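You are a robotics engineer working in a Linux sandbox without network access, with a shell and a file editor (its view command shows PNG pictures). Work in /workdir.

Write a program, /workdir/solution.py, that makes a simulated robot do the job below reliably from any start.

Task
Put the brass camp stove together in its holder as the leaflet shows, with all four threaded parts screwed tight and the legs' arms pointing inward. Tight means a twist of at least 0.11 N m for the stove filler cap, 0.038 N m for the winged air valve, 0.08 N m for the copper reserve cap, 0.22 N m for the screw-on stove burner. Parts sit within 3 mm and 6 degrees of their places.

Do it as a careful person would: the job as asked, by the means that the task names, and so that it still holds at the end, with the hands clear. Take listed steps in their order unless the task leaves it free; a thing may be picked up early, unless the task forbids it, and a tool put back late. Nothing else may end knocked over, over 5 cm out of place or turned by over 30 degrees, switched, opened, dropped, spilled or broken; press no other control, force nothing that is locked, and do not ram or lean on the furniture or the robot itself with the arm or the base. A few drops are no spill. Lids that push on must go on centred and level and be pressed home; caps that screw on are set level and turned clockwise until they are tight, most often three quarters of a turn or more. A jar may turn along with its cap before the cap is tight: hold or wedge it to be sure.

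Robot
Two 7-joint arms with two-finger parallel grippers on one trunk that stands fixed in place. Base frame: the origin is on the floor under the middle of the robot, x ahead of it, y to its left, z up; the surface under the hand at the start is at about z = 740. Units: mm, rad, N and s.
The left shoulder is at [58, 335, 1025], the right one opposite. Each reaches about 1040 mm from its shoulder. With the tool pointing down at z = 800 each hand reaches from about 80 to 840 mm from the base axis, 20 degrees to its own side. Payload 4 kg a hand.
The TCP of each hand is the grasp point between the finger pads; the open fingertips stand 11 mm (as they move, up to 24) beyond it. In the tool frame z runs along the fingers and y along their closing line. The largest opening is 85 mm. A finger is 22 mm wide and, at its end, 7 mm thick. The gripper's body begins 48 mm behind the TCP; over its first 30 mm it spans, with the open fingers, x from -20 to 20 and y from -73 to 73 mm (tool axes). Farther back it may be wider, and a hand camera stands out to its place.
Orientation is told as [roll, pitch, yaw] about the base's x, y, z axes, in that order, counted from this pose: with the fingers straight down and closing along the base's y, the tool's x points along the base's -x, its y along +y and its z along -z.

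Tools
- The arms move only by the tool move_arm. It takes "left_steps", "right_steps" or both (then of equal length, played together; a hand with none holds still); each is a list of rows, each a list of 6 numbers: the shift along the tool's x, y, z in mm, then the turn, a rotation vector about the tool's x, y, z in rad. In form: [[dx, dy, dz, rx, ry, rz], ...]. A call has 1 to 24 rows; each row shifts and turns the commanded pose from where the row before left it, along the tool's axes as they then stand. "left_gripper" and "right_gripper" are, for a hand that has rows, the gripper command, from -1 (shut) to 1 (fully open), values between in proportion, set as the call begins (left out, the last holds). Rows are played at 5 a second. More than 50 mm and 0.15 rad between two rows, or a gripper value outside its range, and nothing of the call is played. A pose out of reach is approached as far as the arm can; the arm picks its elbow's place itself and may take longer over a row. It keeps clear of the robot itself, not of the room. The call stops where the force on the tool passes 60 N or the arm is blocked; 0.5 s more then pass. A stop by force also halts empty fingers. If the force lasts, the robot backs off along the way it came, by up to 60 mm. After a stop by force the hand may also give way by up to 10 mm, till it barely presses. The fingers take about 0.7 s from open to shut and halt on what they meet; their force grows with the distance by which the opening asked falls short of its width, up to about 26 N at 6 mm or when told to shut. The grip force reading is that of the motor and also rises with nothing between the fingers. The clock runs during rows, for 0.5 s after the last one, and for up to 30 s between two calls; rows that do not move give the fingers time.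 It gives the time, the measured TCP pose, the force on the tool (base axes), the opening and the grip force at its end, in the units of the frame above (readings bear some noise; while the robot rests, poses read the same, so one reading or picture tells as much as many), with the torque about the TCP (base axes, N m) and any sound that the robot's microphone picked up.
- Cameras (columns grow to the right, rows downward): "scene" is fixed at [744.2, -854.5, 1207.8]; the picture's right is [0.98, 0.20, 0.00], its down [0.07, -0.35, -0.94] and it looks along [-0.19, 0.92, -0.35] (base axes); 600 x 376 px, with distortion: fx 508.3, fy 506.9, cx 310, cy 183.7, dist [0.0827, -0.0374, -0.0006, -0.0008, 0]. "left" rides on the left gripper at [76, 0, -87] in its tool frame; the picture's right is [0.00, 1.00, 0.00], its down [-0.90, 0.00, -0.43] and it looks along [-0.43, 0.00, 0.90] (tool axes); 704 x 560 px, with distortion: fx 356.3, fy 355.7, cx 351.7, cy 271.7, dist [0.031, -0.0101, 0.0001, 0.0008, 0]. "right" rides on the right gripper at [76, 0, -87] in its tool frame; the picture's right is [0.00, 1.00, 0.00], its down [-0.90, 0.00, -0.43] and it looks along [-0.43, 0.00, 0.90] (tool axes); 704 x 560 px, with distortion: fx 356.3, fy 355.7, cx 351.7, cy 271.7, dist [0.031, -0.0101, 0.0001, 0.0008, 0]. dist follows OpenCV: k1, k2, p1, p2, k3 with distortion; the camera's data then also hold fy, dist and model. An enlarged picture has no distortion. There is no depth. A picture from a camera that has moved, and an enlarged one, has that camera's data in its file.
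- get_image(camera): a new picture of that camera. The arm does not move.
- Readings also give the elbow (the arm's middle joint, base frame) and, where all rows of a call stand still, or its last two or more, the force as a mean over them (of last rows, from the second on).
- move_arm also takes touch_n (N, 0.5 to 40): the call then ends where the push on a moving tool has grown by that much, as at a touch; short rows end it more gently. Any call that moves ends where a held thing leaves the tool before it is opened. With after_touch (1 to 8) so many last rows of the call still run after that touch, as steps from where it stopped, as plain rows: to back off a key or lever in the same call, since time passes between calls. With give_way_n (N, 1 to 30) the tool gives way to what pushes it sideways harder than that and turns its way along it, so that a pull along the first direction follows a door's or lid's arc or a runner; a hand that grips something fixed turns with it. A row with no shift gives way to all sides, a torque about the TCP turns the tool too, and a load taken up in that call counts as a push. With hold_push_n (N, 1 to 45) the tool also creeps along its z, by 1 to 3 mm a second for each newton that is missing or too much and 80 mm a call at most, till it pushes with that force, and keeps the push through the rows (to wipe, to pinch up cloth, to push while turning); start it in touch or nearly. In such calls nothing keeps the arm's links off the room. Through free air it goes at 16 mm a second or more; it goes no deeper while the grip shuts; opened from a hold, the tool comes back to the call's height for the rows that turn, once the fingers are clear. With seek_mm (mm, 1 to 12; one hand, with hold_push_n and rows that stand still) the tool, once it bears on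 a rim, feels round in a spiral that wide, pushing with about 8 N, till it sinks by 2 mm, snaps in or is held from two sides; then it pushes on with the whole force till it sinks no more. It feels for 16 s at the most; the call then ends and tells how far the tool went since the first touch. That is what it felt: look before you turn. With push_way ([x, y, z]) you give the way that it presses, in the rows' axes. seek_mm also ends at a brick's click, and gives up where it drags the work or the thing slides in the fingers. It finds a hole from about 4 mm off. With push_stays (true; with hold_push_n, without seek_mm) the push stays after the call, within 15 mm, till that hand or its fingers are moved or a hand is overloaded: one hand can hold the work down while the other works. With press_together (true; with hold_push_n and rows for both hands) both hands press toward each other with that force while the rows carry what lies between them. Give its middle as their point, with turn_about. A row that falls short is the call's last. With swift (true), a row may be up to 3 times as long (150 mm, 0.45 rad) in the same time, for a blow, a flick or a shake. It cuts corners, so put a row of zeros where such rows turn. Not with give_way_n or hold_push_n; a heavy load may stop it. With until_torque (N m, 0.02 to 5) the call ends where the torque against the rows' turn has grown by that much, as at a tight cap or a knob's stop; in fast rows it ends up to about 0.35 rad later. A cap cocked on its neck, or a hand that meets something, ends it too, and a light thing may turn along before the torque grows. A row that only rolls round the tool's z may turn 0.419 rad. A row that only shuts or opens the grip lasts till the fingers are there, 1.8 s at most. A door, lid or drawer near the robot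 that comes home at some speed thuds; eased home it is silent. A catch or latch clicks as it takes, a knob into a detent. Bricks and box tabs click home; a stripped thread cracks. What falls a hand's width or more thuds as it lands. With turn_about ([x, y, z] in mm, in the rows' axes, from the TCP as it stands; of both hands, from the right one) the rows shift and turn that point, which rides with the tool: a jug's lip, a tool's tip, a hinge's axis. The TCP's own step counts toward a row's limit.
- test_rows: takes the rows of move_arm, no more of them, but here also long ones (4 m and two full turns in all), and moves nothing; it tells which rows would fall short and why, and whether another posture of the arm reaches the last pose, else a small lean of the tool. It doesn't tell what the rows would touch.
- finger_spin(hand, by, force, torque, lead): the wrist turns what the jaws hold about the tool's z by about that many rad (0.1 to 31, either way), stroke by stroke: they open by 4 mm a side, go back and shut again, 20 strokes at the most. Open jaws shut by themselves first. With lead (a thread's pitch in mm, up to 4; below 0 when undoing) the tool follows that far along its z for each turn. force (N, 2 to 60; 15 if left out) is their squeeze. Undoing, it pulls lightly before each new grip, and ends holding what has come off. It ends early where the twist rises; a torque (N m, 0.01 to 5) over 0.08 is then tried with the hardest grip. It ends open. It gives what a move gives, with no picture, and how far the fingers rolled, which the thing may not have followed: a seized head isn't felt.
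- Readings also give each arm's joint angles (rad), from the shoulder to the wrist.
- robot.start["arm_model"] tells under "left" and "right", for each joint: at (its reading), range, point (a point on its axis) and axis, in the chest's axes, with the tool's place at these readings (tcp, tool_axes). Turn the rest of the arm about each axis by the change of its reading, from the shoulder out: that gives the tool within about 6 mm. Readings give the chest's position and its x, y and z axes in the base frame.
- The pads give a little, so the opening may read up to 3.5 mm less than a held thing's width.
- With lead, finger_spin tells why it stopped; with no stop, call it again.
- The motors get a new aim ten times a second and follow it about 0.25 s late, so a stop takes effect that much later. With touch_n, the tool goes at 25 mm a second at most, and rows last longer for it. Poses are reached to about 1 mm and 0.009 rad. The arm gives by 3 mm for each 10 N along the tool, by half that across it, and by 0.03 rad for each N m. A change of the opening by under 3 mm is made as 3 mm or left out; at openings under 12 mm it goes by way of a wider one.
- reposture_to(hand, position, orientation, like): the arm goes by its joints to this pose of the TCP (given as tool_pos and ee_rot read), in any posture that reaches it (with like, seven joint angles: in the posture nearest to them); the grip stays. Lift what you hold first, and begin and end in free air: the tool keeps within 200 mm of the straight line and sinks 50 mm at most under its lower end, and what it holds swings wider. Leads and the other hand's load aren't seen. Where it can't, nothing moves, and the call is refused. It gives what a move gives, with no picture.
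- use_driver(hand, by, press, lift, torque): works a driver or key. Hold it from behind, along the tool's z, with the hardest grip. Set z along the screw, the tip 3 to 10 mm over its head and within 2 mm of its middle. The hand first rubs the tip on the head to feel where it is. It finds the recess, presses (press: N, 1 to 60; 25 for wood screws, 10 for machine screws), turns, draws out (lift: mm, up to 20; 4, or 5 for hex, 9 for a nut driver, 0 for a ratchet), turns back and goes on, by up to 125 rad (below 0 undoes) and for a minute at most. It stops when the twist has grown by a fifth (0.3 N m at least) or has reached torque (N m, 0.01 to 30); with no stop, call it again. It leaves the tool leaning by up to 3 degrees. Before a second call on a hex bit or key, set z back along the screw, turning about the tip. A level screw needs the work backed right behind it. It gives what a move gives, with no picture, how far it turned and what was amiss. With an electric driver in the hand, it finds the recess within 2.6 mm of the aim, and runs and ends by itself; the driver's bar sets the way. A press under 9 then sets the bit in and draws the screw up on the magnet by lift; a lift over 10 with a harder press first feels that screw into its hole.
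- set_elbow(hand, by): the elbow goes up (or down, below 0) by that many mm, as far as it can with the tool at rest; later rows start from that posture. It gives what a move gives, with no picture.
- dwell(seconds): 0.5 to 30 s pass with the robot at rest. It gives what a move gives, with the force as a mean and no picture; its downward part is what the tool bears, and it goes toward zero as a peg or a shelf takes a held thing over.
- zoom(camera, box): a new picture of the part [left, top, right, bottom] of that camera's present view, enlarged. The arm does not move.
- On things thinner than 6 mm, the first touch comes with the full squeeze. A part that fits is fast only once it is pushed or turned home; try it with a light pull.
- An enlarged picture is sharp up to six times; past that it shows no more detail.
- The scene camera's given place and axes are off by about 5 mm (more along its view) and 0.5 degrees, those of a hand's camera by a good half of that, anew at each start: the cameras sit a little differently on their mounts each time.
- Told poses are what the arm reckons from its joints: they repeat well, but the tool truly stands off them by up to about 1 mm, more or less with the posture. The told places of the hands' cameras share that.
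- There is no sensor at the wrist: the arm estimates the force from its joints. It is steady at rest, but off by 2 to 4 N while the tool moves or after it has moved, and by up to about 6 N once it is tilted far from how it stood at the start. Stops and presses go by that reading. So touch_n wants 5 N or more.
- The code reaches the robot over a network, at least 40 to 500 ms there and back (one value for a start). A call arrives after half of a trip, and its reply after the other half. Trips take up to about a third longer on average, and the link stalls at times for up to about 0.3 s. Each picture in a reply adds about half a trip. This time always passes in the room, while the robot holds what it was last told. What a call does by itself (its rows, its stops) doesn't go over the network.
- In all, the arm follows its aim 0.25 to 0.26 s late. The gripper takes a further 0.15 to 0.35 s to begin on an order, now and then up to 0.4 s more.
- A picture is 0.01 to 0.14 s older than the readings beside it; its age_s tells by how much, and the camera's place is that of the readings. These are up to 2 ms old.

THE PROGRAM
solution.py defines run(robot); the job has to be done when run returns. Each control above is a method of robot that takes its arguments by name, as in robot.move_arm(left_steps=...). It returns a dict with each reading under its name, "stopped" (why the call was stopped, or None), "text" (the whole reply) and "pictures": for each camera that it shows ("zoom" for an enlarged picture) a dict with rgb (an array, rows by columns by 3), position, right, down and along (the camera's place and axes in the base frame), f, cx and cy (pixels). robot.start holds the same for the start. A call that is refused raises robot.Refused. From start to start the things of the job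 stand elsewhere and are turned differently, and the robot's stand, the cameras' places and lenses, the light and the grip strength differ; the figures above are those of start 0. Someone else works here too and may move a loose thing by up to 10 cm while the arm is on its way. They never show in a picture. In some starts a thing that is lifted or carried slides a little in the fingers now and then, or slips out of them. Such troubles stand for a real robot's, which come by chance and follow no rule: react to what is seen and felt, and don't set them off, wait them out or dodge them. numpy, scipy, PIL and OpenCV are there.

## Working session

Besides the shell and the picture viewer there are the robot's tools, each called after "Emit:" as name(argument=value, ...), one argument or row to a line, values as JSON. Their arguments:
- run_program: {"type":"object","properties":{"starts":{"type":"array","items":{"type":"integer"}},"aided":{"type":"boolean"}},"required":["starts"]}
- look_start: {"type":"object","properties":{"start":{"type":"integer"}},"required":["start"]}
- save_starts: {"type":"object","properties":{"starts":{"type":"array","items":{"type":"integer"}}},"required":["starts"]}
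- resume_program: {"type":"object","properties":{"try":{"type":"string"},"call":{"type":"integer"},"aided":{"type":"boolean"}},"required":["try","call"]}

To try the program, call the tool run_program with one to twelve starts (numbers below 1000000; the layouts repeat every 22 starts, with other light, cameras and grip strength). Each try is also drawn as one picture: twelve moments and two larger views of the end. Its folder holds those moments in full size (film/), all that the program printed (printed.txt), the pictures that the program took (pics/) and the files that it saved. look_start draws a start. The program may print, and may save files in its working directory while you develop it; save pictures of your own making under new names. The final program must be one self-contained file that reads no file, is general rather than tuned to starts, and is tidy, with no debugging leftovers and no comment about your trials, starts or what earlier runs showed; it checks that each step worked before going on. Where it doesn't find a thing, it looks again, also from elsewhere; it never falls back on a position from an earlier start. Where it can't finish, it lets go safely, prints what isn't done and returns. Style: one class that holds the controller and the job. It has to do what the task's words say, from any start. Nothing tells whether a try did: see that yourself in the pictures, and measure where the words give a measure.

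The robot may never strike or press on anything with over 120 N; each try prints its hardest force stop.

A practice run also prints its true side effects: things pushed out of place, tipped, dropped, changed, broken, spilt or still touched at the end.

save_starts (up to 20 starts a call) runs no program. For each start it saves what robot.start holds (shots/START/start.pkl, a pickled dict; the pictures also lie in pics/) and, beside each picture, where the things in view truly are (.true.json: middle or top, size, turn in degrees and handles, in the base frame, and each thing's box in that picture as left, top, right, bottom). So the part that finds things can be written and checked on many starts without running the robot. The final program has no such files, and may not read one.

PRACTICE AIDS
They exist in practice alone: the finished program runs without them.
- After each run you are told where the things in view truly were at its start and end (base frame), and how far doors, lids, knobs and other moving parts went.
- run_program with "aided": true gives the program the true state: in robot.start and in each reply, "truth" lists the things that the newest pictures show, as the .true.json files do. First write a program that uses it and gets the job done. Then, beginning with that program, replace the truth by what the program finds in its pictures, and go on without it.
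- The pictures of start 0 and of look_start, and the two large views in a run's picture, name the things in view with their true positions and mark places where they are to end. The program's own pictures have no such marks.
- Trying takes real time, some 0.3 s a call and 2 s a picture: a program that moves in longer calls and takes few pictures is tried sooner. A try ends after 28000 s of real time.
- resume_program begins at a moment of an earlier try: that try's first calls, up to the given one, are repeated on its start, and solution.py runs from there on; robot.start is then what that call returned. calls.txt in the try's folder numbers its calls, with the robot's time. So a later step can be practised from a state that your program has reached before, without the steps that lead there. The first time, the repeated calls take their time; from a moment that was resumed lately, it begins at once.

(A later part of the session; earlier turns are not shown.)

Emit:
run_program(
  starts=[0,2,3,5,6,8,9,10,12,14],
  aided=true,
)

```text
start 0: the program ran to its end; ended at 1174 s after 635 calls; force stops 0; side effects: none; picture: runs/036_start0/film.png
truly, at the start (base frame, mm): spirit cup middle [523.0, -96.0, 746.0], turned -8.0 degrees; inner flame cap middle [821.0, 16.0, 750.0], turned -40.0 degrees; black outer flame cap middle [906.0, -68.0, 755.0], turned -75.0 degrees; stove windshield middle [414.0, 151.0, 787.0], turned -41.0 degrees; stove leg middle [364.0, 110.0, 820.0], turned -131.0 degrees; stove leg middle [402.0, 77.0, 820.0], turned -131.0 degrees; stove leg middle [439.0, 44.0, 820.0], turned -131.0 degrees; iron pot ring middle [526.0, 218.0, 768.0], turned -41.0 degrees; stove filler cap middle [513.0, -177.0, 751.0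], turned -140.0 degrees; winged air valve middle [703.0, 121.0, 746.0], turned -3.0 degrees; copper reserve cap middle [831.0, -43.0, 761.0], turned 127.0 degrees; screw-on stove burner middle [587.0, -255.0, 758.0], turned -78.0 degrees; stove frame board middle [467.0, 150.0, 756.0], turned -41.0 degrees; brass stove body middle [610.0, 22.0, 796.0], turned -45.0 degrees; stove leaflet middle [794.0, 253.0, 873.0], turned -50.0 degrees; stove burner board middle [731.0, -118.0, 751.0], turned -45.0 degrees
truly, at the end (base frame, mm): spirit cup middle [598.0, 0.0, 839.0], turned -18.0 degrees; inner flame cap middle [821.0, 16.0, 750.0], turned -40.0 degrees; black outer flame cap middle [906.0, -68.0, 755.0], turned -75.0 degrees; stove windshield middle [414.0, 151.0, 787.0], turned -41.0 degrees; stove leg middle [364.0, 110.0, 820.0], turned -131.0 degrees; stove leg middle [402.0, 77.0, 820.0], turned -131.0 degrees; stove leg middle [439.0, 44.0, 820.0], turned -131.0 degrees; iron pot ring middle [526.0, 218.0, 768.0], turned -41.0 degrees; stove filler cap middle [569.0, -11.0, 828.0], turned -112.0 degrees; winged air valve middle [569.0, -11.0, 842.0], turned -166.0 degrees; screw-on stove burner middle [587.0, -255.0, 758.0], turned -78.0 degrees; door lever middle [644.0, 872.0, 1021.0], turned to -0.0 degrees (shut 0.0, open 40.0)
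truly, parts that move: door lever turns from 0 (shut) to 40 (open) degrees: -0 at the start, -0 to -0 on the way, -0 at the end
Setback with the filler cap: it is no longer where it was.
Setback with the spirit cup: it slipped in the fingers.
Stopped: the spirit cup was not found.
Not done: seating the spirit cup, seating the burner, seating the inner flame cap, seating the outer flame cap, seating the windshield, seating the leg, seating the leg, seating the leg, seating the pot ring.
calls 635 real 1657 sim 1173.9

start 2: the program ran to its end; ended at 611 s after 313 calls; force stops 0; side effects: st filler on the floor; picture: runs/036_start2/film.png
truly, at the start (base frame, mm): spirit cup middle [670.0, 67.0, 746.0], turned 70.0 degrees; inner flame cap middle [800.0, -44.0, 749.0], turned -35.0 degrees; black outer flame cap middle [551.0, -196.0, 752.0], turned 153.0 degrees; stove windshield middle [430.0, -125.0, 775.0], turned 170.0 degrees; stove leg middle [333.0, 8.0, 820.0], turned -133.0 degrees; stove leg middle [369.0, -26.0, 820.0], turned -133.0 degrees; stove leg middle [406.0, -60.0, 820.0], turned -133.0 degrees; iron pot ring middle [497.0, 112.0, 768.0], turned -43.0 degrees; stove filler cap middle [486.0, -186.0, 751.0], turned 28.0 degrees; winged air valve middle [777.0, -360.0, 746.0], turned 18.0 degrees; copper reserve cap middle [631.0, -349.0, 749.0], turned 126.0 degrees; screw-on stove burner middle [789.0, -244.0, 766.0], turned -32.0 degrees; stove frame board middle [436.0, 46.0, 756.0], turned -43.0 degrees; brass stove body middle [610.0, -49.0, 796.0], turned -45.0 degrees; stove leaflet middle [787.0, 187.0, 873.0], turned -40.0 degrees
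truly, at the end (base frame, mm): spirit cup middle [670.0, 67.0, 746.0], turned 70.0 degrees; inner flame cap middle [800.0, -44.0, 749.0], turned -35.0 degrees; black outer flame cap middle [551.0, -196.0, 752.0], turned 153.0 degrees; stove windshield middle [430.0, -125.0, 775.0], turned 170.0 degrees; stove leg middle [333.0, 8.0, 820.0], turned -133.0 degrees; stove leg middle [369.0, -26.0, 820.0], turned -133.0 degrees; stove leg middle [406.0, -60.0, 820.0], turned -133.0 degrees; iron pot ring middle [497.0, 112.0, 768.0], turned -43.0 degrees; stove filler cap middle [764.0, -1325.0, 13.0], turned 33.0 degrees; winged air valve middle [777.0, -360.0, 746.0], turned 18.0 degrees; copper reserve cap middle [631.0, -349.0, 749.0], turned 126.0 degrees; screw-on stove burner middle [789.0, -244.0, 766.0], turned -32.0 degrees; door lever middle [644.0, 801.0, 1021.0], turned to -0.0 degrees (shut 0.0, open 40.0); light switch rocker middle [837.0, 554.0, 1193.0], turned to 7.0 degrees (shut -7.0, open 7.0)
truly, parts that move: light switch rocker turns from -7 (shut) to 7 (open) degrees: 7 at the start, 7 to 7 on the way, 7 at the end; door lever turns from 0 (shut) to 40 (open) degrees: -0 at the start, -0 to -0 on the way, -0 at the end
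Setback with the filler cap: it is no longer where it was.
Setback with the filler cap: it slipped in the fingers.
Stopped: the filler cap was not found.
Not done: seating the filler cap, seating the reserve cap, seating the air valve, seating the spirit cup, seating the burner, seating the inner flame cap, seating the outer flame cap, seating the windshield, seating the leg, seating the leg, seating the leg, seating the pot ring.
calls 313 real 1042 sim 610.8

start 3: the program ran to its end; ended at 1299 s after 684 calls; force stops 0; side effects: st cup is still touched; picture: runs/036_start3/film.png
truly, at the start (base frame, mm): spirit cup middle [641.0, 184.0, 746.0], turned -138.0 degrees; inner flame cap middle [613.0, -257.0, 749.0], turned -97.0 degrees; black outer flame cap middle [670.0, 119.0, 752.0], turned -27.0 degrees; stove windshield middle [455.0, -71.0, 775.0], turned 34.0 degrees; stove leg middle [286.0, 120.0, 820.0], turned -133.0 degrees; stove leg middle [322.0, 86.0, 820.0], turned -133.0 degrees; stove leg middle [359.0, 52.0, 820.0], turned -133.0 degrees; iron pot ring middle [451.0, 224.0, 768.0], turned -43.0 degrees; stove filler cap middle [454.0, 17.0, 751.0], turned -139.0 degrees; winged air valve middle [579.0, -105.0, 758.0], turned -39.0 degrees; copper reserve cap middle [396.0, -35.0, 749.0], turned 1.0 degrees; screw-on stove burner middle [709.0, 32.0, 768.0], turned -173.0 degrees; brass stove body middle [575.0, 57.0, 796.0], turned -45.0 degrees; stove frame board middle [389.0, 158.0, 756.0], turned -43.0 degrees; stove leaflet middle [783.0, 274.0, 873.0], turned -39.0 degrees; stove burner board middle [679.0, -99.0, 751.0], turned -45.0 degrees
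truly, at the end (base frame, mm): spirit cup middle [422.0, 500.0, 1040.0], turned -169.0 degrees; inner flame cap middle [613.0, -257.0, 749.0], turned -97.0 degrees; black outer flame cap middle [670.0, 119.0, 752.0], turned -27.0 degrees; stove windshield middle [455.0, -71.0, 775.0], turned 34.0 degrees; stove leg middle [286.0, 120.0, 820.0], turned -133.0 degrees; stove leg middle [322.0, 86.0, 820.0], turned -133.0 degrees; stove leg middle [359.0, 52.0, 820.0], turned -133.0 degrees; iron pot ring middle [451.0, 224.0, 768.0], turned -43.0 degrees; stove filler cap middle [534.0, 25.0, 828.0], turned -111.0 degrees; winged air valve middle [534.0, 25.0, 842.0], turned 165.0 degrees; copper reserve cap middle [554.0, 100.0, 824.0], turned 53.0 degrees; screw-on stove burner middle [709.0, 34.0, 767.0], turned 172.0 degrees; light switch rocker middle [802.0, 660.0, 1193.0], turned to 7.0 degrees (shut -7.0, open 7.0)
truly, parts that move: light switch rocker turns from -7 (shut) to 7 (open) degrees: 7 at the start, 7 to 7 on the way, 7 at the end; door lever turns from 0 (shut) to 40 (open) degrees: -0 at the start, -0 to -0 on the way, -0 at the end
Setback with the filler cap: it slipped in the fingers.
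Setback with the spirit cup: it slipped in the fingers.
Stopped: the spirit cup was not found.
Not done: seating the spirit cup, seating the burner, seating the inner flame cap, seating the outer flame cap, seating the windshield, seating the leg, seating the leg, seating the leg, seating the pot ring.
calls 684 real 1865 sim 1298.8

start 5: the program ran to its end; ended at 1897 s after 904 calls; force stops 0; side effects: none; picture: runs/036_start5/film.png
truly, at the start (base frame, mm): spirit cup middle [404.0, 226.0, 758.0], turned -80.0 degrees; inner flame cap middle [234.0, -200.0, 749.0], turned 119.0 degrees; black outer flame cap middle [580.0, -66.0, 752.0], turned 178.0 degrees; stove windshield middle [308.0, -27.0, 775.0], turned -51.0 degrees; stove leg middle [322.0, 216.0, 820.0], turned 179.0 degrees; stove leg middle [320.0, 166.0, 820.0], turned 179.0 degrees; stove leg middle [319.0, 116.0, 820.0], turned 179.0 degrees; iron pot ring middle [509.0, 162.0, 768.0], turned -91.0 degrees; stove filler cap middle [581.0, -192.0, 751.0], turned -129.0 degrees; winged air valve middle [357.0, -290.0, 746.0], turned 24.0 degrees; copper reserve cap middle [471.0, -292.0, 749.0], turned 110.0 degrees; screw-on stove burner middle [569.0, 16.0, 757.0], turned 101.0 degrees; stove burner board middle [410.0, -200.0, 751.0], turned -90.0 degrees; stove frame board middle [419.0, 164.0, 756.0], turned -91.0 degrees; brass stove body middle [447.0, -16.0, 796.0], turned -90.0 degrees; green t-shirt middle [710.0, -384.0, 775.0], its own corners (two of the hem, then the upper outer ends) [[715.0, -303.0, 742.0], [733.0, -379.0, 741.0], [612.0, -400.0, 741.0], [783.0, -323.0, 743.0]], the middle of its top edge [658.0, -476.0, 742.0], 17% lying open
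truly, at the end (base frame, mm): spirit cup middle [440.0, -9.0, 833.0], turned -168.0 degrees; inner flame cap middle [440.0, -10.0, 879.0], turned 118.0 degrees; black outer flame cap middle [440.0, -9.0, 882.0], turned 90.0 degrees; stove windshield middle [440.0, -9.0, 850.0], turned -67.0 degrees; stove leg middle [322.0, 216.0, 820.0], turned 179.0 degrees; stove leg middle [321.0, 166.0, 820.0], turned 179.0 degrees; stove leg middle [319.0, 116.0, 820.0], turned 179.0 degrees; iron pot ring middle [509.0, 162.0, 768.0], turned -91.0 degrees; stove filler cap middle [395.0, -9.0, 828.0], turned -134.0 degrees; winged air valve middle [395.0, -9.0, 842.0], turned 30.0 degrees; screw-on stove burner middle [440.0, -9.0, 857.0], turned -70.0 degrees; green t-shirt middle [710.0, -384.0, 775.0], its own corners (two of the hem, then the upper outer ends) [[715.0, -303.0, 742.0], [733.0, -379.0, 741.0], [612.0, -400.0, 741.0], [783.0, -323.0, 743.0]], the middle of its top edge [658.0, -476.0, 742.0], 17% lying open; stove burner board middle [410.0, -200.0, 751.0], turned -90.0 degrees
truly, parts that move: light switch rocker turns from -7 (shut) to 7 (open) degrees: 7 at the start, 7 to 7 on the way, 7 at the end
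Setback with the spirit cup: it slipped in the fingers.
Setback with the outer flame cap: it slipped in the fingers.
Setback with the windshield: it slipped in the fingers.
Stopped: UNTIL.
Not done: seating the leg, seating the leg, seating the leg, seating the pot ring.
calls 904 real 2303 sim 1897.0

start 6: the program ran to its end; ended at 704 s after 369 calls; force stops 0; side effects: none; picture: runs/036_start6/film.png
truly, at the start (base frame, mm): spirit cup middle [430.0, 1.0, 746.0], turned -60.0 degrees; inner flame cap middle [824.0, -114.0, 749.0], turned 0.0 degrees; black outer flame cap middle [778.0, -143.0, 764.0], turned 8.0 degrees; stove windshield middle [386.0, 209.0, 787.0], turned -44.0 degrees; stove leg middle [335.0, 170.0, 820.0], turned -134.0 degrees; stove leg middle [371.0, 136.0, 820.0], turned -134.0 degrees; stove leg middle [407.0, 101.0, 820.0], turned -134.0 degrees; iron pot ring middle [501.0, 271.0, 768.0], turned -44.0 degrees; stove filler cap middle [701.0, 151.0, 751.0], turned 125.0 degrees; winged air valve middle [561.0, -45.0, 746.0], turned 101.0 degrees; copper reserve cap middle [727.0, 29.0, 761.0], turned -30.0 degrees; screw-on stove burner middle [530.0, 30.0, 764.0], turned -153.0 degrees; stove frame board middle [439.0, 206.0, 756.0], turned -44.0 degrees; brass stove body middle [610.0, 93.0, 796.0], turned -45.0 degrees; stove leaflet middle [824.0, 292.0, 873.0], turned -35.0 degrees
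truly, at the end (base frame, mm): spirit cup middle [430.0, 1.0, 746.0], turned -60.0 degrees; inner flame cap middle [824.0, -114.0, 749.0], turned 0.0 degrees; black outer flame cap middle [778.0, -143.0, 764.0], turned 8.0 degrees; stove windshield middle [386.0, 209.0, 787.0], turned -44.0 degrees; stove leg middle [335.0, 170.0, 820.0], turned -134.0 degrees; stove leg middle [371.0, 136.0, 820.0], turned -134.0 degrees; stove leg middle [407.0, 101.0, 820.0], turned -134.0 degrees; iron pot ring middle [501.0, 271.0, 768.0], turned -44.0 degrees; stove filler cap middle [569.0, 60.0, 828.0], turned -164.0 degrees; winged air valve middle [561.0, -45.0, 746.0], turned 101.0 degrees; copper reserve cap middle [620.0, 80.0, 824.0], turned 21.0 degrees; screw-on stove burner middle [530.0, 30.0, 764.0], turned -153.0 degrees; stove frame board middle [439.0, 206.0, 756.0], turned -44.0 degrees
Setback with the reserve cap: it slipped in the fingers.
Stopped: the reserve cap was not found.
Not done: seating the reserve cap, seating the air valve, seating the spirit cup, seating the burner, seating the inner flame cap, seating the outer flame cap, seating the windshield, seating the leg, seating the leg, seating the leg, seating the pot ring.
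calls 369 real 1150 sim 703.7

start 8: the program ran to its end; ended at 675 s after 369 calls; force stops 0; side effects: none; picture: runs/036_start8/film.png
truly, at the start (base frame, mm): spirit cup middle [428.0, 168.0, 758.0], turned 114.0 degrees; inner flame cap middle [764.0, 130.0, 749.0], turned 119.0 degrees; black outer flame cap middle [542.0, -58.0, 752.0], turned -133.0 degrees; stove windshield middle [453.0, 49.0, 775.0], turned 138.0 degrees; stove leg middle [324.0, 171.0, 820.0], turned -135.0 degrees; stove leg middle [360.0, 135.0, 820.0], turned -135.0 degrees; stove leg middle [395.0, 100.0, 820.0], turned -135.0 degrees; iron pot ring middle [492.0, 269.0, 768.0], turned -45.0 degrees; stove filler cap middle [689.0, 169.0, 751.0], turned 11.0 degrees; winged air valve middle [664.0, -64.0, 758.0], turned 102.0 degrees; copper reserve cap middle [754.0, -35.0, 761.0], turned -3.0 degrees; screw-on stove burner middle [528.0, 18.0, 757.0], turned 130.0 degrees; stove frame board middle [429.0, 205.0, 756.0], turned -45.0 degrees; brass stove body middle [610.0, 93.0, 796.0], turned -45.0 degrees; stove leaflet middle [817.0, 340.0, 873.0], turned -61.0 degrees; stove burner board middle [739.0, -100.0, 751.0], turned -65.0 degrees
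truly, at the end (base frame, mm): spirit cup middle [428.0, 168.0, 758.0], turned 114.0 degrees; inner flame cap middle [764.0, 130.0, 749.0], turned 119.0 degrees; black outer flame cap middle [542.0, -58.0, 752.0], turned -133.0 degrees; stove windshield middle [453.0, 49.0, 775.0], turned 138.0 degrees; stove leg middle [324.0, 171.0, 820.0], turned -135.0 degrees; stove leg middle [360.0, 135.0, 820.0], turned -135.0 degrees; stove leg middle [395.0, 100.0, 820.0], turned -135.0 degrees; iron pot ring middle [492.0, 269.0, 768.0], turned -45.0 degrees; stove filler cap middle [569.0, 60.0, 828.0], turned 63.0 degrees; winged air valve middle [664.0, -64.0, 758.0], turned 102.0 degrees; copper reserve cap middle [621.0, 103.0, 824.0], turned -21.0 degrees; screw-on stove burner middle [528.0, 18.0, 757.0], turned 130.0 degrees; stove frame board middle [429.0, 205.0, 756.0], turned -45.0 degrees
Setback with the filler cap: it is no longer where it was.
Setback with the reserve cap: it slipped in the fingers.
Stopped: the reserve cap was not found.
Not done: seating the reserve cap, seating the air valve, seating the spirit cup, seating the burner, seating the inner flame cap, seating the outer flame cap, seating the windshield, seating the leg, seating the leg, seating the leg, seating the pot ring.
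calls 369 real 1124 sim 674.5

start 9: the program ran to its end; ended at 1713 s after 881 calls; force stops 0; side effects: st inner on the floor; picture: runs/036_start9/film.png
truly, at the start (base frame, mm): spirit cup middle [441.0, 25.0, 746.0], turned 123.0 degrees; inner flame cap middle [652.0, -190.0, 749.0], turned -11.0 degrees; black outer flame cap middle [775.0, -36.0, 764.0], turned -123.0 degrees; stove windshield middle [475.0, 229.0, 787.0], turned -43.0 degrees; stove leg middle [425.0, 189.0, 820.0], turned -133.0 degrees; stove leg middle [462.0, 155.0, 820.0], turned -133.0 degrees; stove leg middle [498.0, 121.0, 820.0], turned -133.0 degrees; iron pot ring middle [589.0, 294.0, 768.0], turned -43.0 degrees; stove filler cap middle [491.0, -20.0, 751.0], turned -119.0 degrees; winged air valve middle [741.0, -235.0, 746.0], turned 72.0 degrees; copper reserve cap middle [693.0, -83.0, 761.0], turned 128.0 degrees; screw-on stove burner middle [588.0, -52.0, 757.0], turned -148.0 degrees; stove frame board middle [528.0, 227.0, 756.0], turned -43.0 degrees; brass stove body middle [681.0, 93.0, 796.0], turned -45.0 degrees; stove burner board middle [753.0, -82.0, 751.0], turned -44.0 degrees
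truly, at the end (base frame, mm): spirit cup middle [672.0, 91.0, 833.0], turned -177.0 degrees; black outer flame cap middle [774.0, -35.0, 764.0], turned -123.0 degrees; stove windshield middle [475.0, 229.0, 787.0], turned -43.0 degrees; stove leg middle [425.0, 189.0, 820.0], turned -133.0 degrees; stove leg middle [462.0, 155.0, 820.0], turned -133.0 degrees; stove leg middle [498.0, 121.0, 820.0], turned -133.0 degrees; iron pot ring middle [589.0, 294.0, 768.0], turned -43.0 degrees; stove filler cap middle [640.0, 60.0, 828.0], turned -131.0 degrees; winged air valve middle [640.0, 60.0, 842.0], turned 104.0 degrees; copper reserve cap middle [660.0, 135.0, 824.0], turned 110.0 degrees; screw-on stove burner middle [672.0, 92.0, 857.0], turned -135.0 degrees; stove frame board middle [528.0, 227.0, 756.0], turned -43.0 degrees
Setback with the air valve: it slipped in the fingers.
Setback with the inner flame cap: it slipped in the fingers.
Stopped: the inner flame cap was not found.
Not done: seating the inner flame cap, seating the outer flame cap, seating the windshield, seating the leg, seating the leg, seating the leg, seating the pot ring.
calls 881 real 2193 sim 1713.3

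start 10: the program ran to its end; ended at 653 s after 362 calls; force stops 0; side effects: none; picture: runs/036_start10/film.png
truly, at the start (base frame, mm): spirit cup middle [418.0, 14.0, 746.0], turned -132.0 degrees; inner flame cap middle [742.0, -165.0, 749.0], turned -37.0 degrees; black outer flame cap middle [746.0, 78.0, 752.0], turned -117.0 degrees; stove windshield middle [375.0, 152.0, 787.0], turned 33.0 degrees; stove leg middle [292.0, 133.0, 820.0], turned -135.0 degrees; stove leg middle [327.0, 97.0, 820.0], turned -135.0 degrees; stove leg middle [362.0, 62.0, 820.0], turned -135.0 degrees; iron pot ring middle [461.0, 230.0, 768.0], turned -45.0 degrees; stove filler cap middle [426.0, -74.0, 751.0], turned 126.0 degrees; winged air valve middle [491.0, -79.0, 746.0], turned -107.0 degrees; copper reserve cap middle [633.0, -142.0, 761.0], turned -35.0 degrees; screw-on stove burner middle [502.0, -138.0, 757.0], turned 96.0 degrees; stove frame board middle [397.0, 166.0, 756.0], turned -45.0 degrees; brass stove body middle [575.0, 57.0, 796.0], turned -45.0 degrees; stove leaflet middle [777.0, 296.0, 873.0], turned -41.0 degrees; stove burner board middle [679.0, -99.0, 751.0], turned -45.0 degrees
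truly, at the end (base frame, mm): spirit cup middle [418.0, 14.0, 746.0], turned -132.0 degrees; inner flame cap middle [742.0, -165.0, 749.0], turned -37.0 degrees; black outer flame cap middle [746.0, 78.0, 752.0], turned -117.0 degrees; stove windshield middle [375.0, 152.0, 787.0], turned 33.0 degrees; stove leg middle [292.0, 133.0, 820.0], turned -135.0 degrees; stove leg middle [327.0, 97.0, 820.0], turned -135.0 degrees; stove leg middle [362.0, 62.0, 820.0], turned -135.0 degrees; iron pot ring middle [461.0, 230.0, 768.0], turned -45.0 degrees; stove filler cap middle [533.0, 25.0, 828.0], turned 153.0 degrees; winged air valve middle [491.0, -79.0, 746.0], turned -107.0 degrees; copper reserve cap middle [566.0, 78.0, 826.0], turned -17.0 degrees; screw-on stove burner middle [502.0, -138.0, 757.0], turned 96.0 degrees; light switch rocker middle [802.0, 660.0, 1193.0], turned to 7.0 degrees (shut -7.0, open 7.0); door lever middle [609.0, 907.0, 1021.0], turned to -0.0 degrees (shut 0.0, open 40.0)
truly, parts that move: light switch rocker turns from -7 (shut) to 7 (open) degrees: 7 at the start, 7 to 7 on the way, 7 at the end; door lever turns from 0 (shut) to 40 (open) degrees: -0 at the start, -0 to -0 on the way, -0 at the end
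Setback with the reserve cap: it slipped in the fingers.
Stopped: the reserve cap was not found.
Not done: seating the reserve cap, seating the air valve, seating the spirit cup, seating the burner, seating the inner flame cap, seating the outer flame cap, seating the windshield, seating the leg, seating the leg, seating the leg, seating the pot ring.
calls 362 real 1067 sim 653.2

start 12: the program ran to its end; ended at 2161 s after 1094 calls; force stops 0; side effects: none; picture: runs/036_start12/film.png
truly, at the start (base frame, mm): spirit cup middle [456.0, -78.0, 746.0], turned -53.0 degrees; inner flame cap middle [686.0, -264.0, 749.0], turned -59.0 degrees; black outer flame cap middle [714.0, 83.0, 752.0], turned -78.0 degrees; stove windshield middle [383.0, 134.0, 787.0], turned -47.0 degrees; stove leg middle [330.0, 98.0, 820.0], turned -137.0 degrees; stove leg middle [364.0, 61.0, 820.0], turned -137.0 degrees; stove leg middle [399.0, 25.0, 820.0], turned -137.0 degrees; iron pot ring middle [502.0, 190.0, 768.0], turned -47.0 degrees; stove filler cap middle [791.0, -244.0, 751.0], turned 170.0 degrees; winged air valve middle [530.0, -153.0, 746.0], turned 144.0 degrees; copper reserve cap middle [901.0, -73.0, 749.0], turned 6.0 degrees; screw-on stove burner middle [546.0, -126.0, 757.0], turned -117.0 degrees; stove frame board middle [436.0, 129.0, 756.0], turned -47.0 degrees; brass stove body middle [610.0, 22.0, 796.0], turned -45.0 degrees; stove burner board middle [744.0, -117.0, 751.0], turned -40.0 degrees
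truly, at the end (base frame, mm): spirit cup middle [602.0, 21.0, 833.0], turned -112.0 degrees; inner flame cap middle [601.0, 22.0, 879.0], turned -74.0 degrees; black outer flame cap middle [601.0, 21.0, 882.0], turned -60.0 degrees; stove windshield middle [383.0, 134.0, 787.0], turned -47.0 degrees; stove leg middle [330.0, 98.0, 820.0], turned -137.0 degrees; stove leg middle [364.0, 61.0, 820.0], turned -137.0 degrees; stove leg middle [399.0, 25.0, 820.0], turned -137.0 degrees; iron pot ring middle [502.0, 190.0, 768.0], turned -47.0 degrees; stove filler cap middle [569.0, -10.0, 828.0], turned -149.0 degrees; winged air valve middle [569.0, -10.0, 842.0], turned 15.0 degrees; copper reserve cap middle [590.0, 65.0, 824.0], turned 105.0 degrees; screw-on stove burner middle [601.0, 21.0, 857.0], turned -113.0 degrees; door lever middle [644.0, 872.0, 1021.0], turned to -0.0 degrees (shut 0.0, open 40.0)
truly, parts that move: door lever turns from 0 (shut) to 40 (open) degrees: -0 at the start, -0 to -0 on the way, -0 at the end
Setback with the filler cap: it slipped in the fingers.
Setback with the filler cap: it is no longer where it was.
Setback with the air valve: the fingers did not close on it as they should.
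Setback with the spirit cup: it slipped in the fingers.
Setback with the outer flame cap: it slipped in the fingers.
Setback with the outer flame cap: it slipped in the fingers.
Stopped: UNTIL.
Not done: seating the windshield, seating the leg, seating the leg, seating the leg, seating the pot ring.
calls 1094 real 2650 sim 2161.0

start 14: the program ran to its end; ended at 1938 s after 935 calls; force stops 0; side effects: none; picture: runs/036_start14/film.png
truly, at the start (base frame, mm): spirit cup middle [439.0, -160.0, 746.0], turned -57.0 degrees; inner flame cap middle [629.0, 69.0, 749.0], turned 77.0 degrees; black outer flame cap middle [491.0, -80.0, 752.0], turned -82.0 degrees; stove windshield middle [407.0, 93.0, 787.0], turned -47.0 degrees; stove leg middle [354.0, 58.0, 820.0], turned -137.0 degrees; stove leg middle [388.0, 21.0, 820.0], turned -137.0 degrees; stove leg middle [422.0, -16.0, 820.0], turned -137.0 degrees; iron pot ring middle [526.0, 148.0, 768.0], turned -47.0 degrees; stove filler cap middle [841.0, -91.0, 751.0], turned -81.0 degrees; winged air valve middle [524.0, -149.0, 746.0], turned -23.0 degrees; copper reserve cap middle [690.0, -114.0, 751.0], turned -135.0 degrees; screw-on stove burner middle [579.0, -316.0, 757.0], turned 1.0 degrees; stove frame board middle [460.0, 87.0, 756.0], turned -47.0 degrees; brass stove body middle [610.0, -49.0, 796.0], turned -45.0 degrees
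truly, at the end (base frame, mm): spirit cup middle [432.0, -155.0, 746.0], turned -60.0 degrees; inner flame cap middle [629.0, 69.0, 749.0], turned 77.0 degrees; black outer flame cap middle [491.0, -80.0, 752.0], turned -82.0 degrees; stove windshield middle [407.0, 93.0, 787.0], turned -47.0 degrees; stove leg middle [354.0, 58.0, 820.0], turned -137.0 degrees; stove leg middle [388.0, 21.0, 820.0], turned -137.0 degrees; stove leg middle [422.0, -16.0, 820.0], turned -137.0 degrees; iron pot ring middle [526.0, 148.0, 768.0], turned -47.0 degrees; stove filler cap middle [627.0, -83.0, 826.0], turned -25.0 degrees; winged air valve middle [524.0, -149.0, 746.0], turned -23.0 degrees; copper reserve cap middle [690.0, -114.0, 751.0], turned -135.0 degrees; screw-on stove burner middle [487.0, -186.0, 766.0], turned 57.0 degrees; door lever middle [644.0, 801.0, 1021.0], turned to -0.0 degrees (shut 0.0, open 40.0); light switch rocker middle [837.0, 554.0, 1193.0], turned to 7.0 degrees (shut -7.0, open 7.0)
truly, parts that move: light switch rocker turns from -7 (shut) to 7 (open) degrees: 7 at the start, 7 to 7 on the way, 7 at the end; door lever turns from 0 (shut) to 40 (open) degrees: -0 at the start, -0 to -0 on the way, -0 at the end
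Setback with the filler cap: it slipped in the fingers.
Setback with the filler cap: the fingers did not close on it as they should.
Setback with the filler cap: the fingers did not close on it as they should.
Setback with the filler cap: the fingers did not close on it as they should.
Setback with the filler cap: it slipped in the fingers.
Setback with the filler cap: it is no longer where it was.
Stopped: the filler cap was not found.
Not done: seating the filler cap, seating the reserve cap, seating the air valve, seating the spirit cup, seating the burner, seating the inner flame cap, seating the outer flame cap, seating the windshield, seating the leg, seating the leg, seating the leg, seating the pot ring.
calls 935 real 2595 sim 1938.0
```

```bash
cd /workdir; cp dev/solution_035.py solution.py
```

```text
(no output)
```

```bash
cd /workdir; ls; cmp solution.py dev/solution_035.py && echo same; wc -l src/*.py; ls runs | tail -30
```

```text
__pycache__
build.sh
dev
pics
runs
shots
solution.py
src
start0
same
    12 src/00_head.py
   219 src/10_geometry.py
   126 src/20_things.py
   238 src/30_arm.py
   217 src/35_grasp.py
   477 src/40_vision.py
   662 src/50_job.py
  1951 total
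031_start52
031_start53
031_start54
031_start56
031_start57
032_start19
033_start19
034_start19
035_start20
035_start21
035_start60
035_start61
035_start62
035_start63
035_start67
035_start70
035_start73
035_start75
035_start77
035_start81
036_start0
036_start10
036_start12
036_start14
036_start2
036_start3
036_start5
036_start6
036_start8
036_start9
```

```bash
cd /workdir; cat src/00_head.py src/20_things.py
```

```text
"""Puts the brass camp stove together in the order of its leaflet."""

import itertools
from types import SimpleNamespace as Record

import cv2
import numpy as np
from scipy import optimize, sparse, spatial
from scipy.sparse import csgraph
from scipy.spatial.transform import Rotation

X, Y, Z = np.eye(3)


# ---------------------------------------------------------------- the stove kit

TABLE = 740.0
BODY_FOOT = TABLE + 9
SOCKETS = [turned(Z, at) @ frame((71, 0, 0)) for at in (90, 210, 330)]
FILLER_NECK, RESERVE_STUD = (0, -45), (-39, 22.5)
PUMP = turned(Z, 30) @ frame((0, 0, 45)) @ turned(Y, 90)
ANY_ROLL = range(0, 360, 15)

BODY = shape(
    [tube(64.1, 10, 66, soft=(2, 8)), hexagon(16.5, 66, 78.2, 30), tube(5.9, 78.2, 94, soft=(0, 1.2)),
     tube(8.4, 66, 76.9, at=FILLER_NECK, soft=(0, 1.2)), tube(5.9, 66, 77.3, at=RESERVE_STUD, soft=(0, 1.2))]
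    + [box(x, y, (0, 58.3), pose=socket) for socket in SOCKETS for x, y in (
        ((-6.5, 6.5), (3.85, 6.5)), ((-6.5, 6.5), (-6.5, -3.85)),
        ((3.85, 6.5), (-3.85, 3.85)), ((-6.5, -3.85), (-3.85, 3.85)))],
    plain=[tube(9, 62, 93, pose=PUMP)] + [box((-6, 15), (-15, 15), (0, 11), pose=socket) for socket in SOCKETS])
HOLDER = shape(
    [box(x, y, (-9, 10.5)) for x, y in (((-85.5, 96.6), (-78.7, -68.4)), ((-85.5, 96.6), (81.9, 92.2)),
                                        ((-85.5, -75.2), (-68.4, 81.9)), ((86.3, 96.6), (-68.4, 81.9)))],
    6, plain=[box((-76, 87), (-69, 82), (-9, 0))])
BODY_IN_HOLDER = Record(**{**vars(shape(BODY.solids[:17] + HOLDER.solids[:4], 4)), "core": BODY.core})
RACK = shape([box((-80, 80), (-165, 165), (0, 12))], 5)
RACK_FITTINGS = shape([box((x - 16, x + 16), (-131, -99), (12, 32)) for x in (-50, 0, 50)], 3,
                      plain=[box((x - 4, x + 4), (30, 150), (12, 22)) for x in (-30, 30)])
LEG_BLOCKS = [frame((x, -115, 12)) @ turned(Z, 90) for x in (-50, 0, 50)]
BOARD = shape([box((-75, 75), (-135, 135), (0, 12))], 4)
BOARD_FITTINGS = shape([tube(5.7, 12, 23, at=(-33, 85))], 1.5)
LEAFLET_FACE = frame((0, -96, 0)) @ turned(X, -27)
LEAFLET = shape([box((-210, 210), (0, 1), (0, 299), pose=LEAFLET_FACE)], 12,
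                plain=[prism([(-93, 0), (96, 0), (41, 262)], -208, 208, pose=frame(axes=np.c_[Y, Z, X]))])


def hold(width, band, at=(0, 0), rolls=(0,), cover=5):
    """A place for the pads: they close on a line along the part's axis, over the heights in band."""
    return Record(width=width, band=band, cover=cover, tilts=range(-180, 180, 5), cost=0, grips=None,
                  frames=[frame((*at, sum(band) / 2)) @ turned(Z, roll) for roll in rolls])


def end_hold(height):
    """The pads on the two ends of a round part that lies on its side."""
    return Record(width=height, band=(-3, 3), cover=4, tilts=[0], cost=0, grips=None,
                  frames=[frame((0, 0, height / 2)) @ turned(Z, 90) @ turned(X, side) for side in (90, -90)])


def slant_hold(width, band):
    """The pads on opposite rims of a round part, aslant: a last resort."""
    slant = heading((width, np.ptp(band)))
    return Record(width=np.hypot(width, np.ptp(band)) - .5, band=(-4, 4), cover=7, tilts=range(-180, 180, 10), cost=45,
                  grips=None, frames=[frame((0, 0, sum(band) / 2)) @ turned(X, side) for side in (slant, -slant)])


def cap(radius, height, bore, bevel, extra=()):
    return shape([tube(radius, 0, height - .9, bore, soft=(.5, .8)), tube(radius - bevel, height - 3, height), *extra],
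                 1.2)


def dish(radius, bore, hole, floor, height):
    """A shallow cup with a hole, in which the edge between floor and wall shows too."""
    thing = shape([tube(radius, 0, floor, hole, soft=(2.4, 0)), tube(radius, floor, height, bore)], 1.6)
    thing.edges = np.vstack([thing.edges, [(*(bore * out + floor * Z), *-out, *Z, 0) for out in circle(88)]])
    return thing


def kind(name, thing, colour, holds, seats, mouth, rests, rolls=ANY_ROLL, looks=(0,), drop=0.0, thread=None,
         topples=45, spare=None):
    """One sort of part.

    seats: where it ends, in the body's frame; mouth: the height at which it first meets its seat;
    rests: the (tilt, roll) in which it can lie on a flat top; rolls: turns about its axis that leave it
    the same for the job; looks: turns about its axis that look different; drop: how far it may slide
    home by itself; thread: its pitch, how far it runs down after it is set on and the twist that is tight;
    topples: the tilt at which it falls over when stood on the table, 0 if it cannot be stood there;
    spare: holds that only serve to set it down elsewhere.
    """
    thing.middle = np.array([0, 0, thing.points[:, 2].max() / 2])
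    if spare is None:
        spare = [end_hold(2 * thing.middle[2]), slant_hold(holds[0].width, holds[0].band)]
    return Record(name=name, shape=thing, colour=colour, holds=holds, seats=seats, mouth=mouth, rests=rests,
                  rolls=list(rolls), looks=looks, drop=drop, thread=thread, topples=topples, spare=spare,
                  size=np.linalg.norm(thing.points - thing.middle, axis=1).max())


def thread(pitch, run, tight):
    return Record(pitch=pitch, run=run, tight=tight)


CAP_RESTS = [(0, 0), (90, 0), (180, 0)]
FILLER = kind("filler cap", cap(12.6, 14, 8.8, .95, [tube(2.95, 14, 21.8, soft=(0, .8))]), "brass",
              [hold(25.4, (1, 13))], [frame((*FILLER_NECK, 68))], 77, [(0, 0), (90, 0), (141, 0)],
              thread=thread(1.2, 3.6, .11))
RESERVE = kind("reserve cap", cap(11.3, 18, 6.8, .95), "copper",
               [hold(22.6, (1, 16.5))], [frame((*RESERVE_STUD, 66.2))], 77.3, CAP_RESTS,
               thread=thread(1.0, 3.4, .08))
VALVE = kind("air valve", shape([tube(6.4, 0, 9.8, 3), box((-12.3, 12.3), (-2.1, 2.1), (8.8, 20.5), 1.7)], .9), "brass",
             [hold(24.6, (11, 20), rolls=(90,), cover=4)], [frame((*FILLER_NECK, 82.2))], 89.8,
             [(114, 90), (0, 0), (180, 0)],
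             rolls=(0, 180), looks=(0, 45, 90, 135), thread=thread(1.0, 3.2, .038), topples=30,
             spare=[hold(12.8, (0, 8.5), rolls=(90,), cover=4), end_hold(20.5)])
CUP = kind("spirit cup", dish(24, 22.5, 6.7, 3.3, 12.4), "brass", [hold(48, (2.5, 12))], [frame((0, 0, 78.2))], 94,
           CAP_RESTS, drop=6, topples=78)
BURNER = kind("burner", shape([hexagon(17.7, 0, 14.2), tube(18.9, 30.6, 35, soft=(1, 0)), tube(18.9, 35, 46, 16.3),
                               tube(6, 35, 54, soft=(0, 1.6))], 1.5, plain=[tube(7, 14.2, 30.6)]), "brass",
              [hold(37.8, (31.5, 46), cover=7)], [frame((0, 0, 81))], 94, [(71, 0), (0, 0), (149, 0)],
              looks=(0, 30), thread=thread(1.2, 7.5, .22), topples=10,
              spare=[hold(19.5, (0, 14), cover=6), slant_hold(37.8, (31, 46))])
INNER = kind("inner flame cap", cap(10.2, 17.8, 6.6, .85), "steel",
             [hold(20, (0, 16.5), cover=4)], [frame((0, 0, 120.8))], 136, CAP_RESTS, drop=6)
OUTER = kind("outer flame cap", cap(14.75, 23.6, 11.4, .75), "black",
             [hold(30, (0, 22.5))], [frame((0, 0, 120.8))], 139, CAP_RESTS, drop=4)
WINDSHIELD = kind("windshield", shape([tube(29, 0, 70, 27.5)], 2.5), "steel",
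                  [hold(58, (30, 70), cover=10)], [frame((0, 0, 66.2))], 145, [(0, 0), (15, 0), (90, 0)],
                  topples=25, spare=[end_hold(70)])
LEG = kind("leg", shape([box((-3.45, 3.45), (-3.45, 3.45), (0, 30), .5), tube(3.25, 30, 133, soft=(0, 1)),
                         tube(1.6, 133, 137), box((0, 31.7), (-2.5, 2.5), (119, 125.1), .5)], .9, most=10), "steel",
           [hold(6.5, (100, 134), rolls=(0, 180), cover=15), hold(6.5, (70, 105), rolls=(90, 270), cover=18)],
           [socket @ frame((0, 0, 34.3)) @ turned(Z, 180) for socket in SOCKETS], 58.3,
           [(0, 0), (90, 90), (90, -90), (90, -180), (76, 0)], rolls=(0,), looks=range(0, 360, 30), topples=0,
           spare=[hold(6.5, (low, low + 40), rolls=(roll, roll + 180), cover=18)
                  for low in (32, 55, 80) for roll in (0, 90)])
RING = kind("pot ring", shape([tube(63.3, 0, 4, 37)] + [box((38.5, 62.1), (-2.5, 2.5), (4, 12.7), .5, turned(Z, at))
                                                        for at in range(0, 360, 60)], 3), "black",
            [hold(28, (0, 4), at=(0, 49.3), rolls=(0, 180), cover=2.2)], [frame((0, 0, 159.4))], 171.5, [(0, 0)],
            rolls=range(0, 360, 60), looks=(0, 15, 30, 45), topples=0, spare=[])
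ORDER = [FILLER, RESERVE, VALVE, CUP, BURNER, INNER, OUTER, WINDSHIELD, LEG, LEG, LEG, RING]
```

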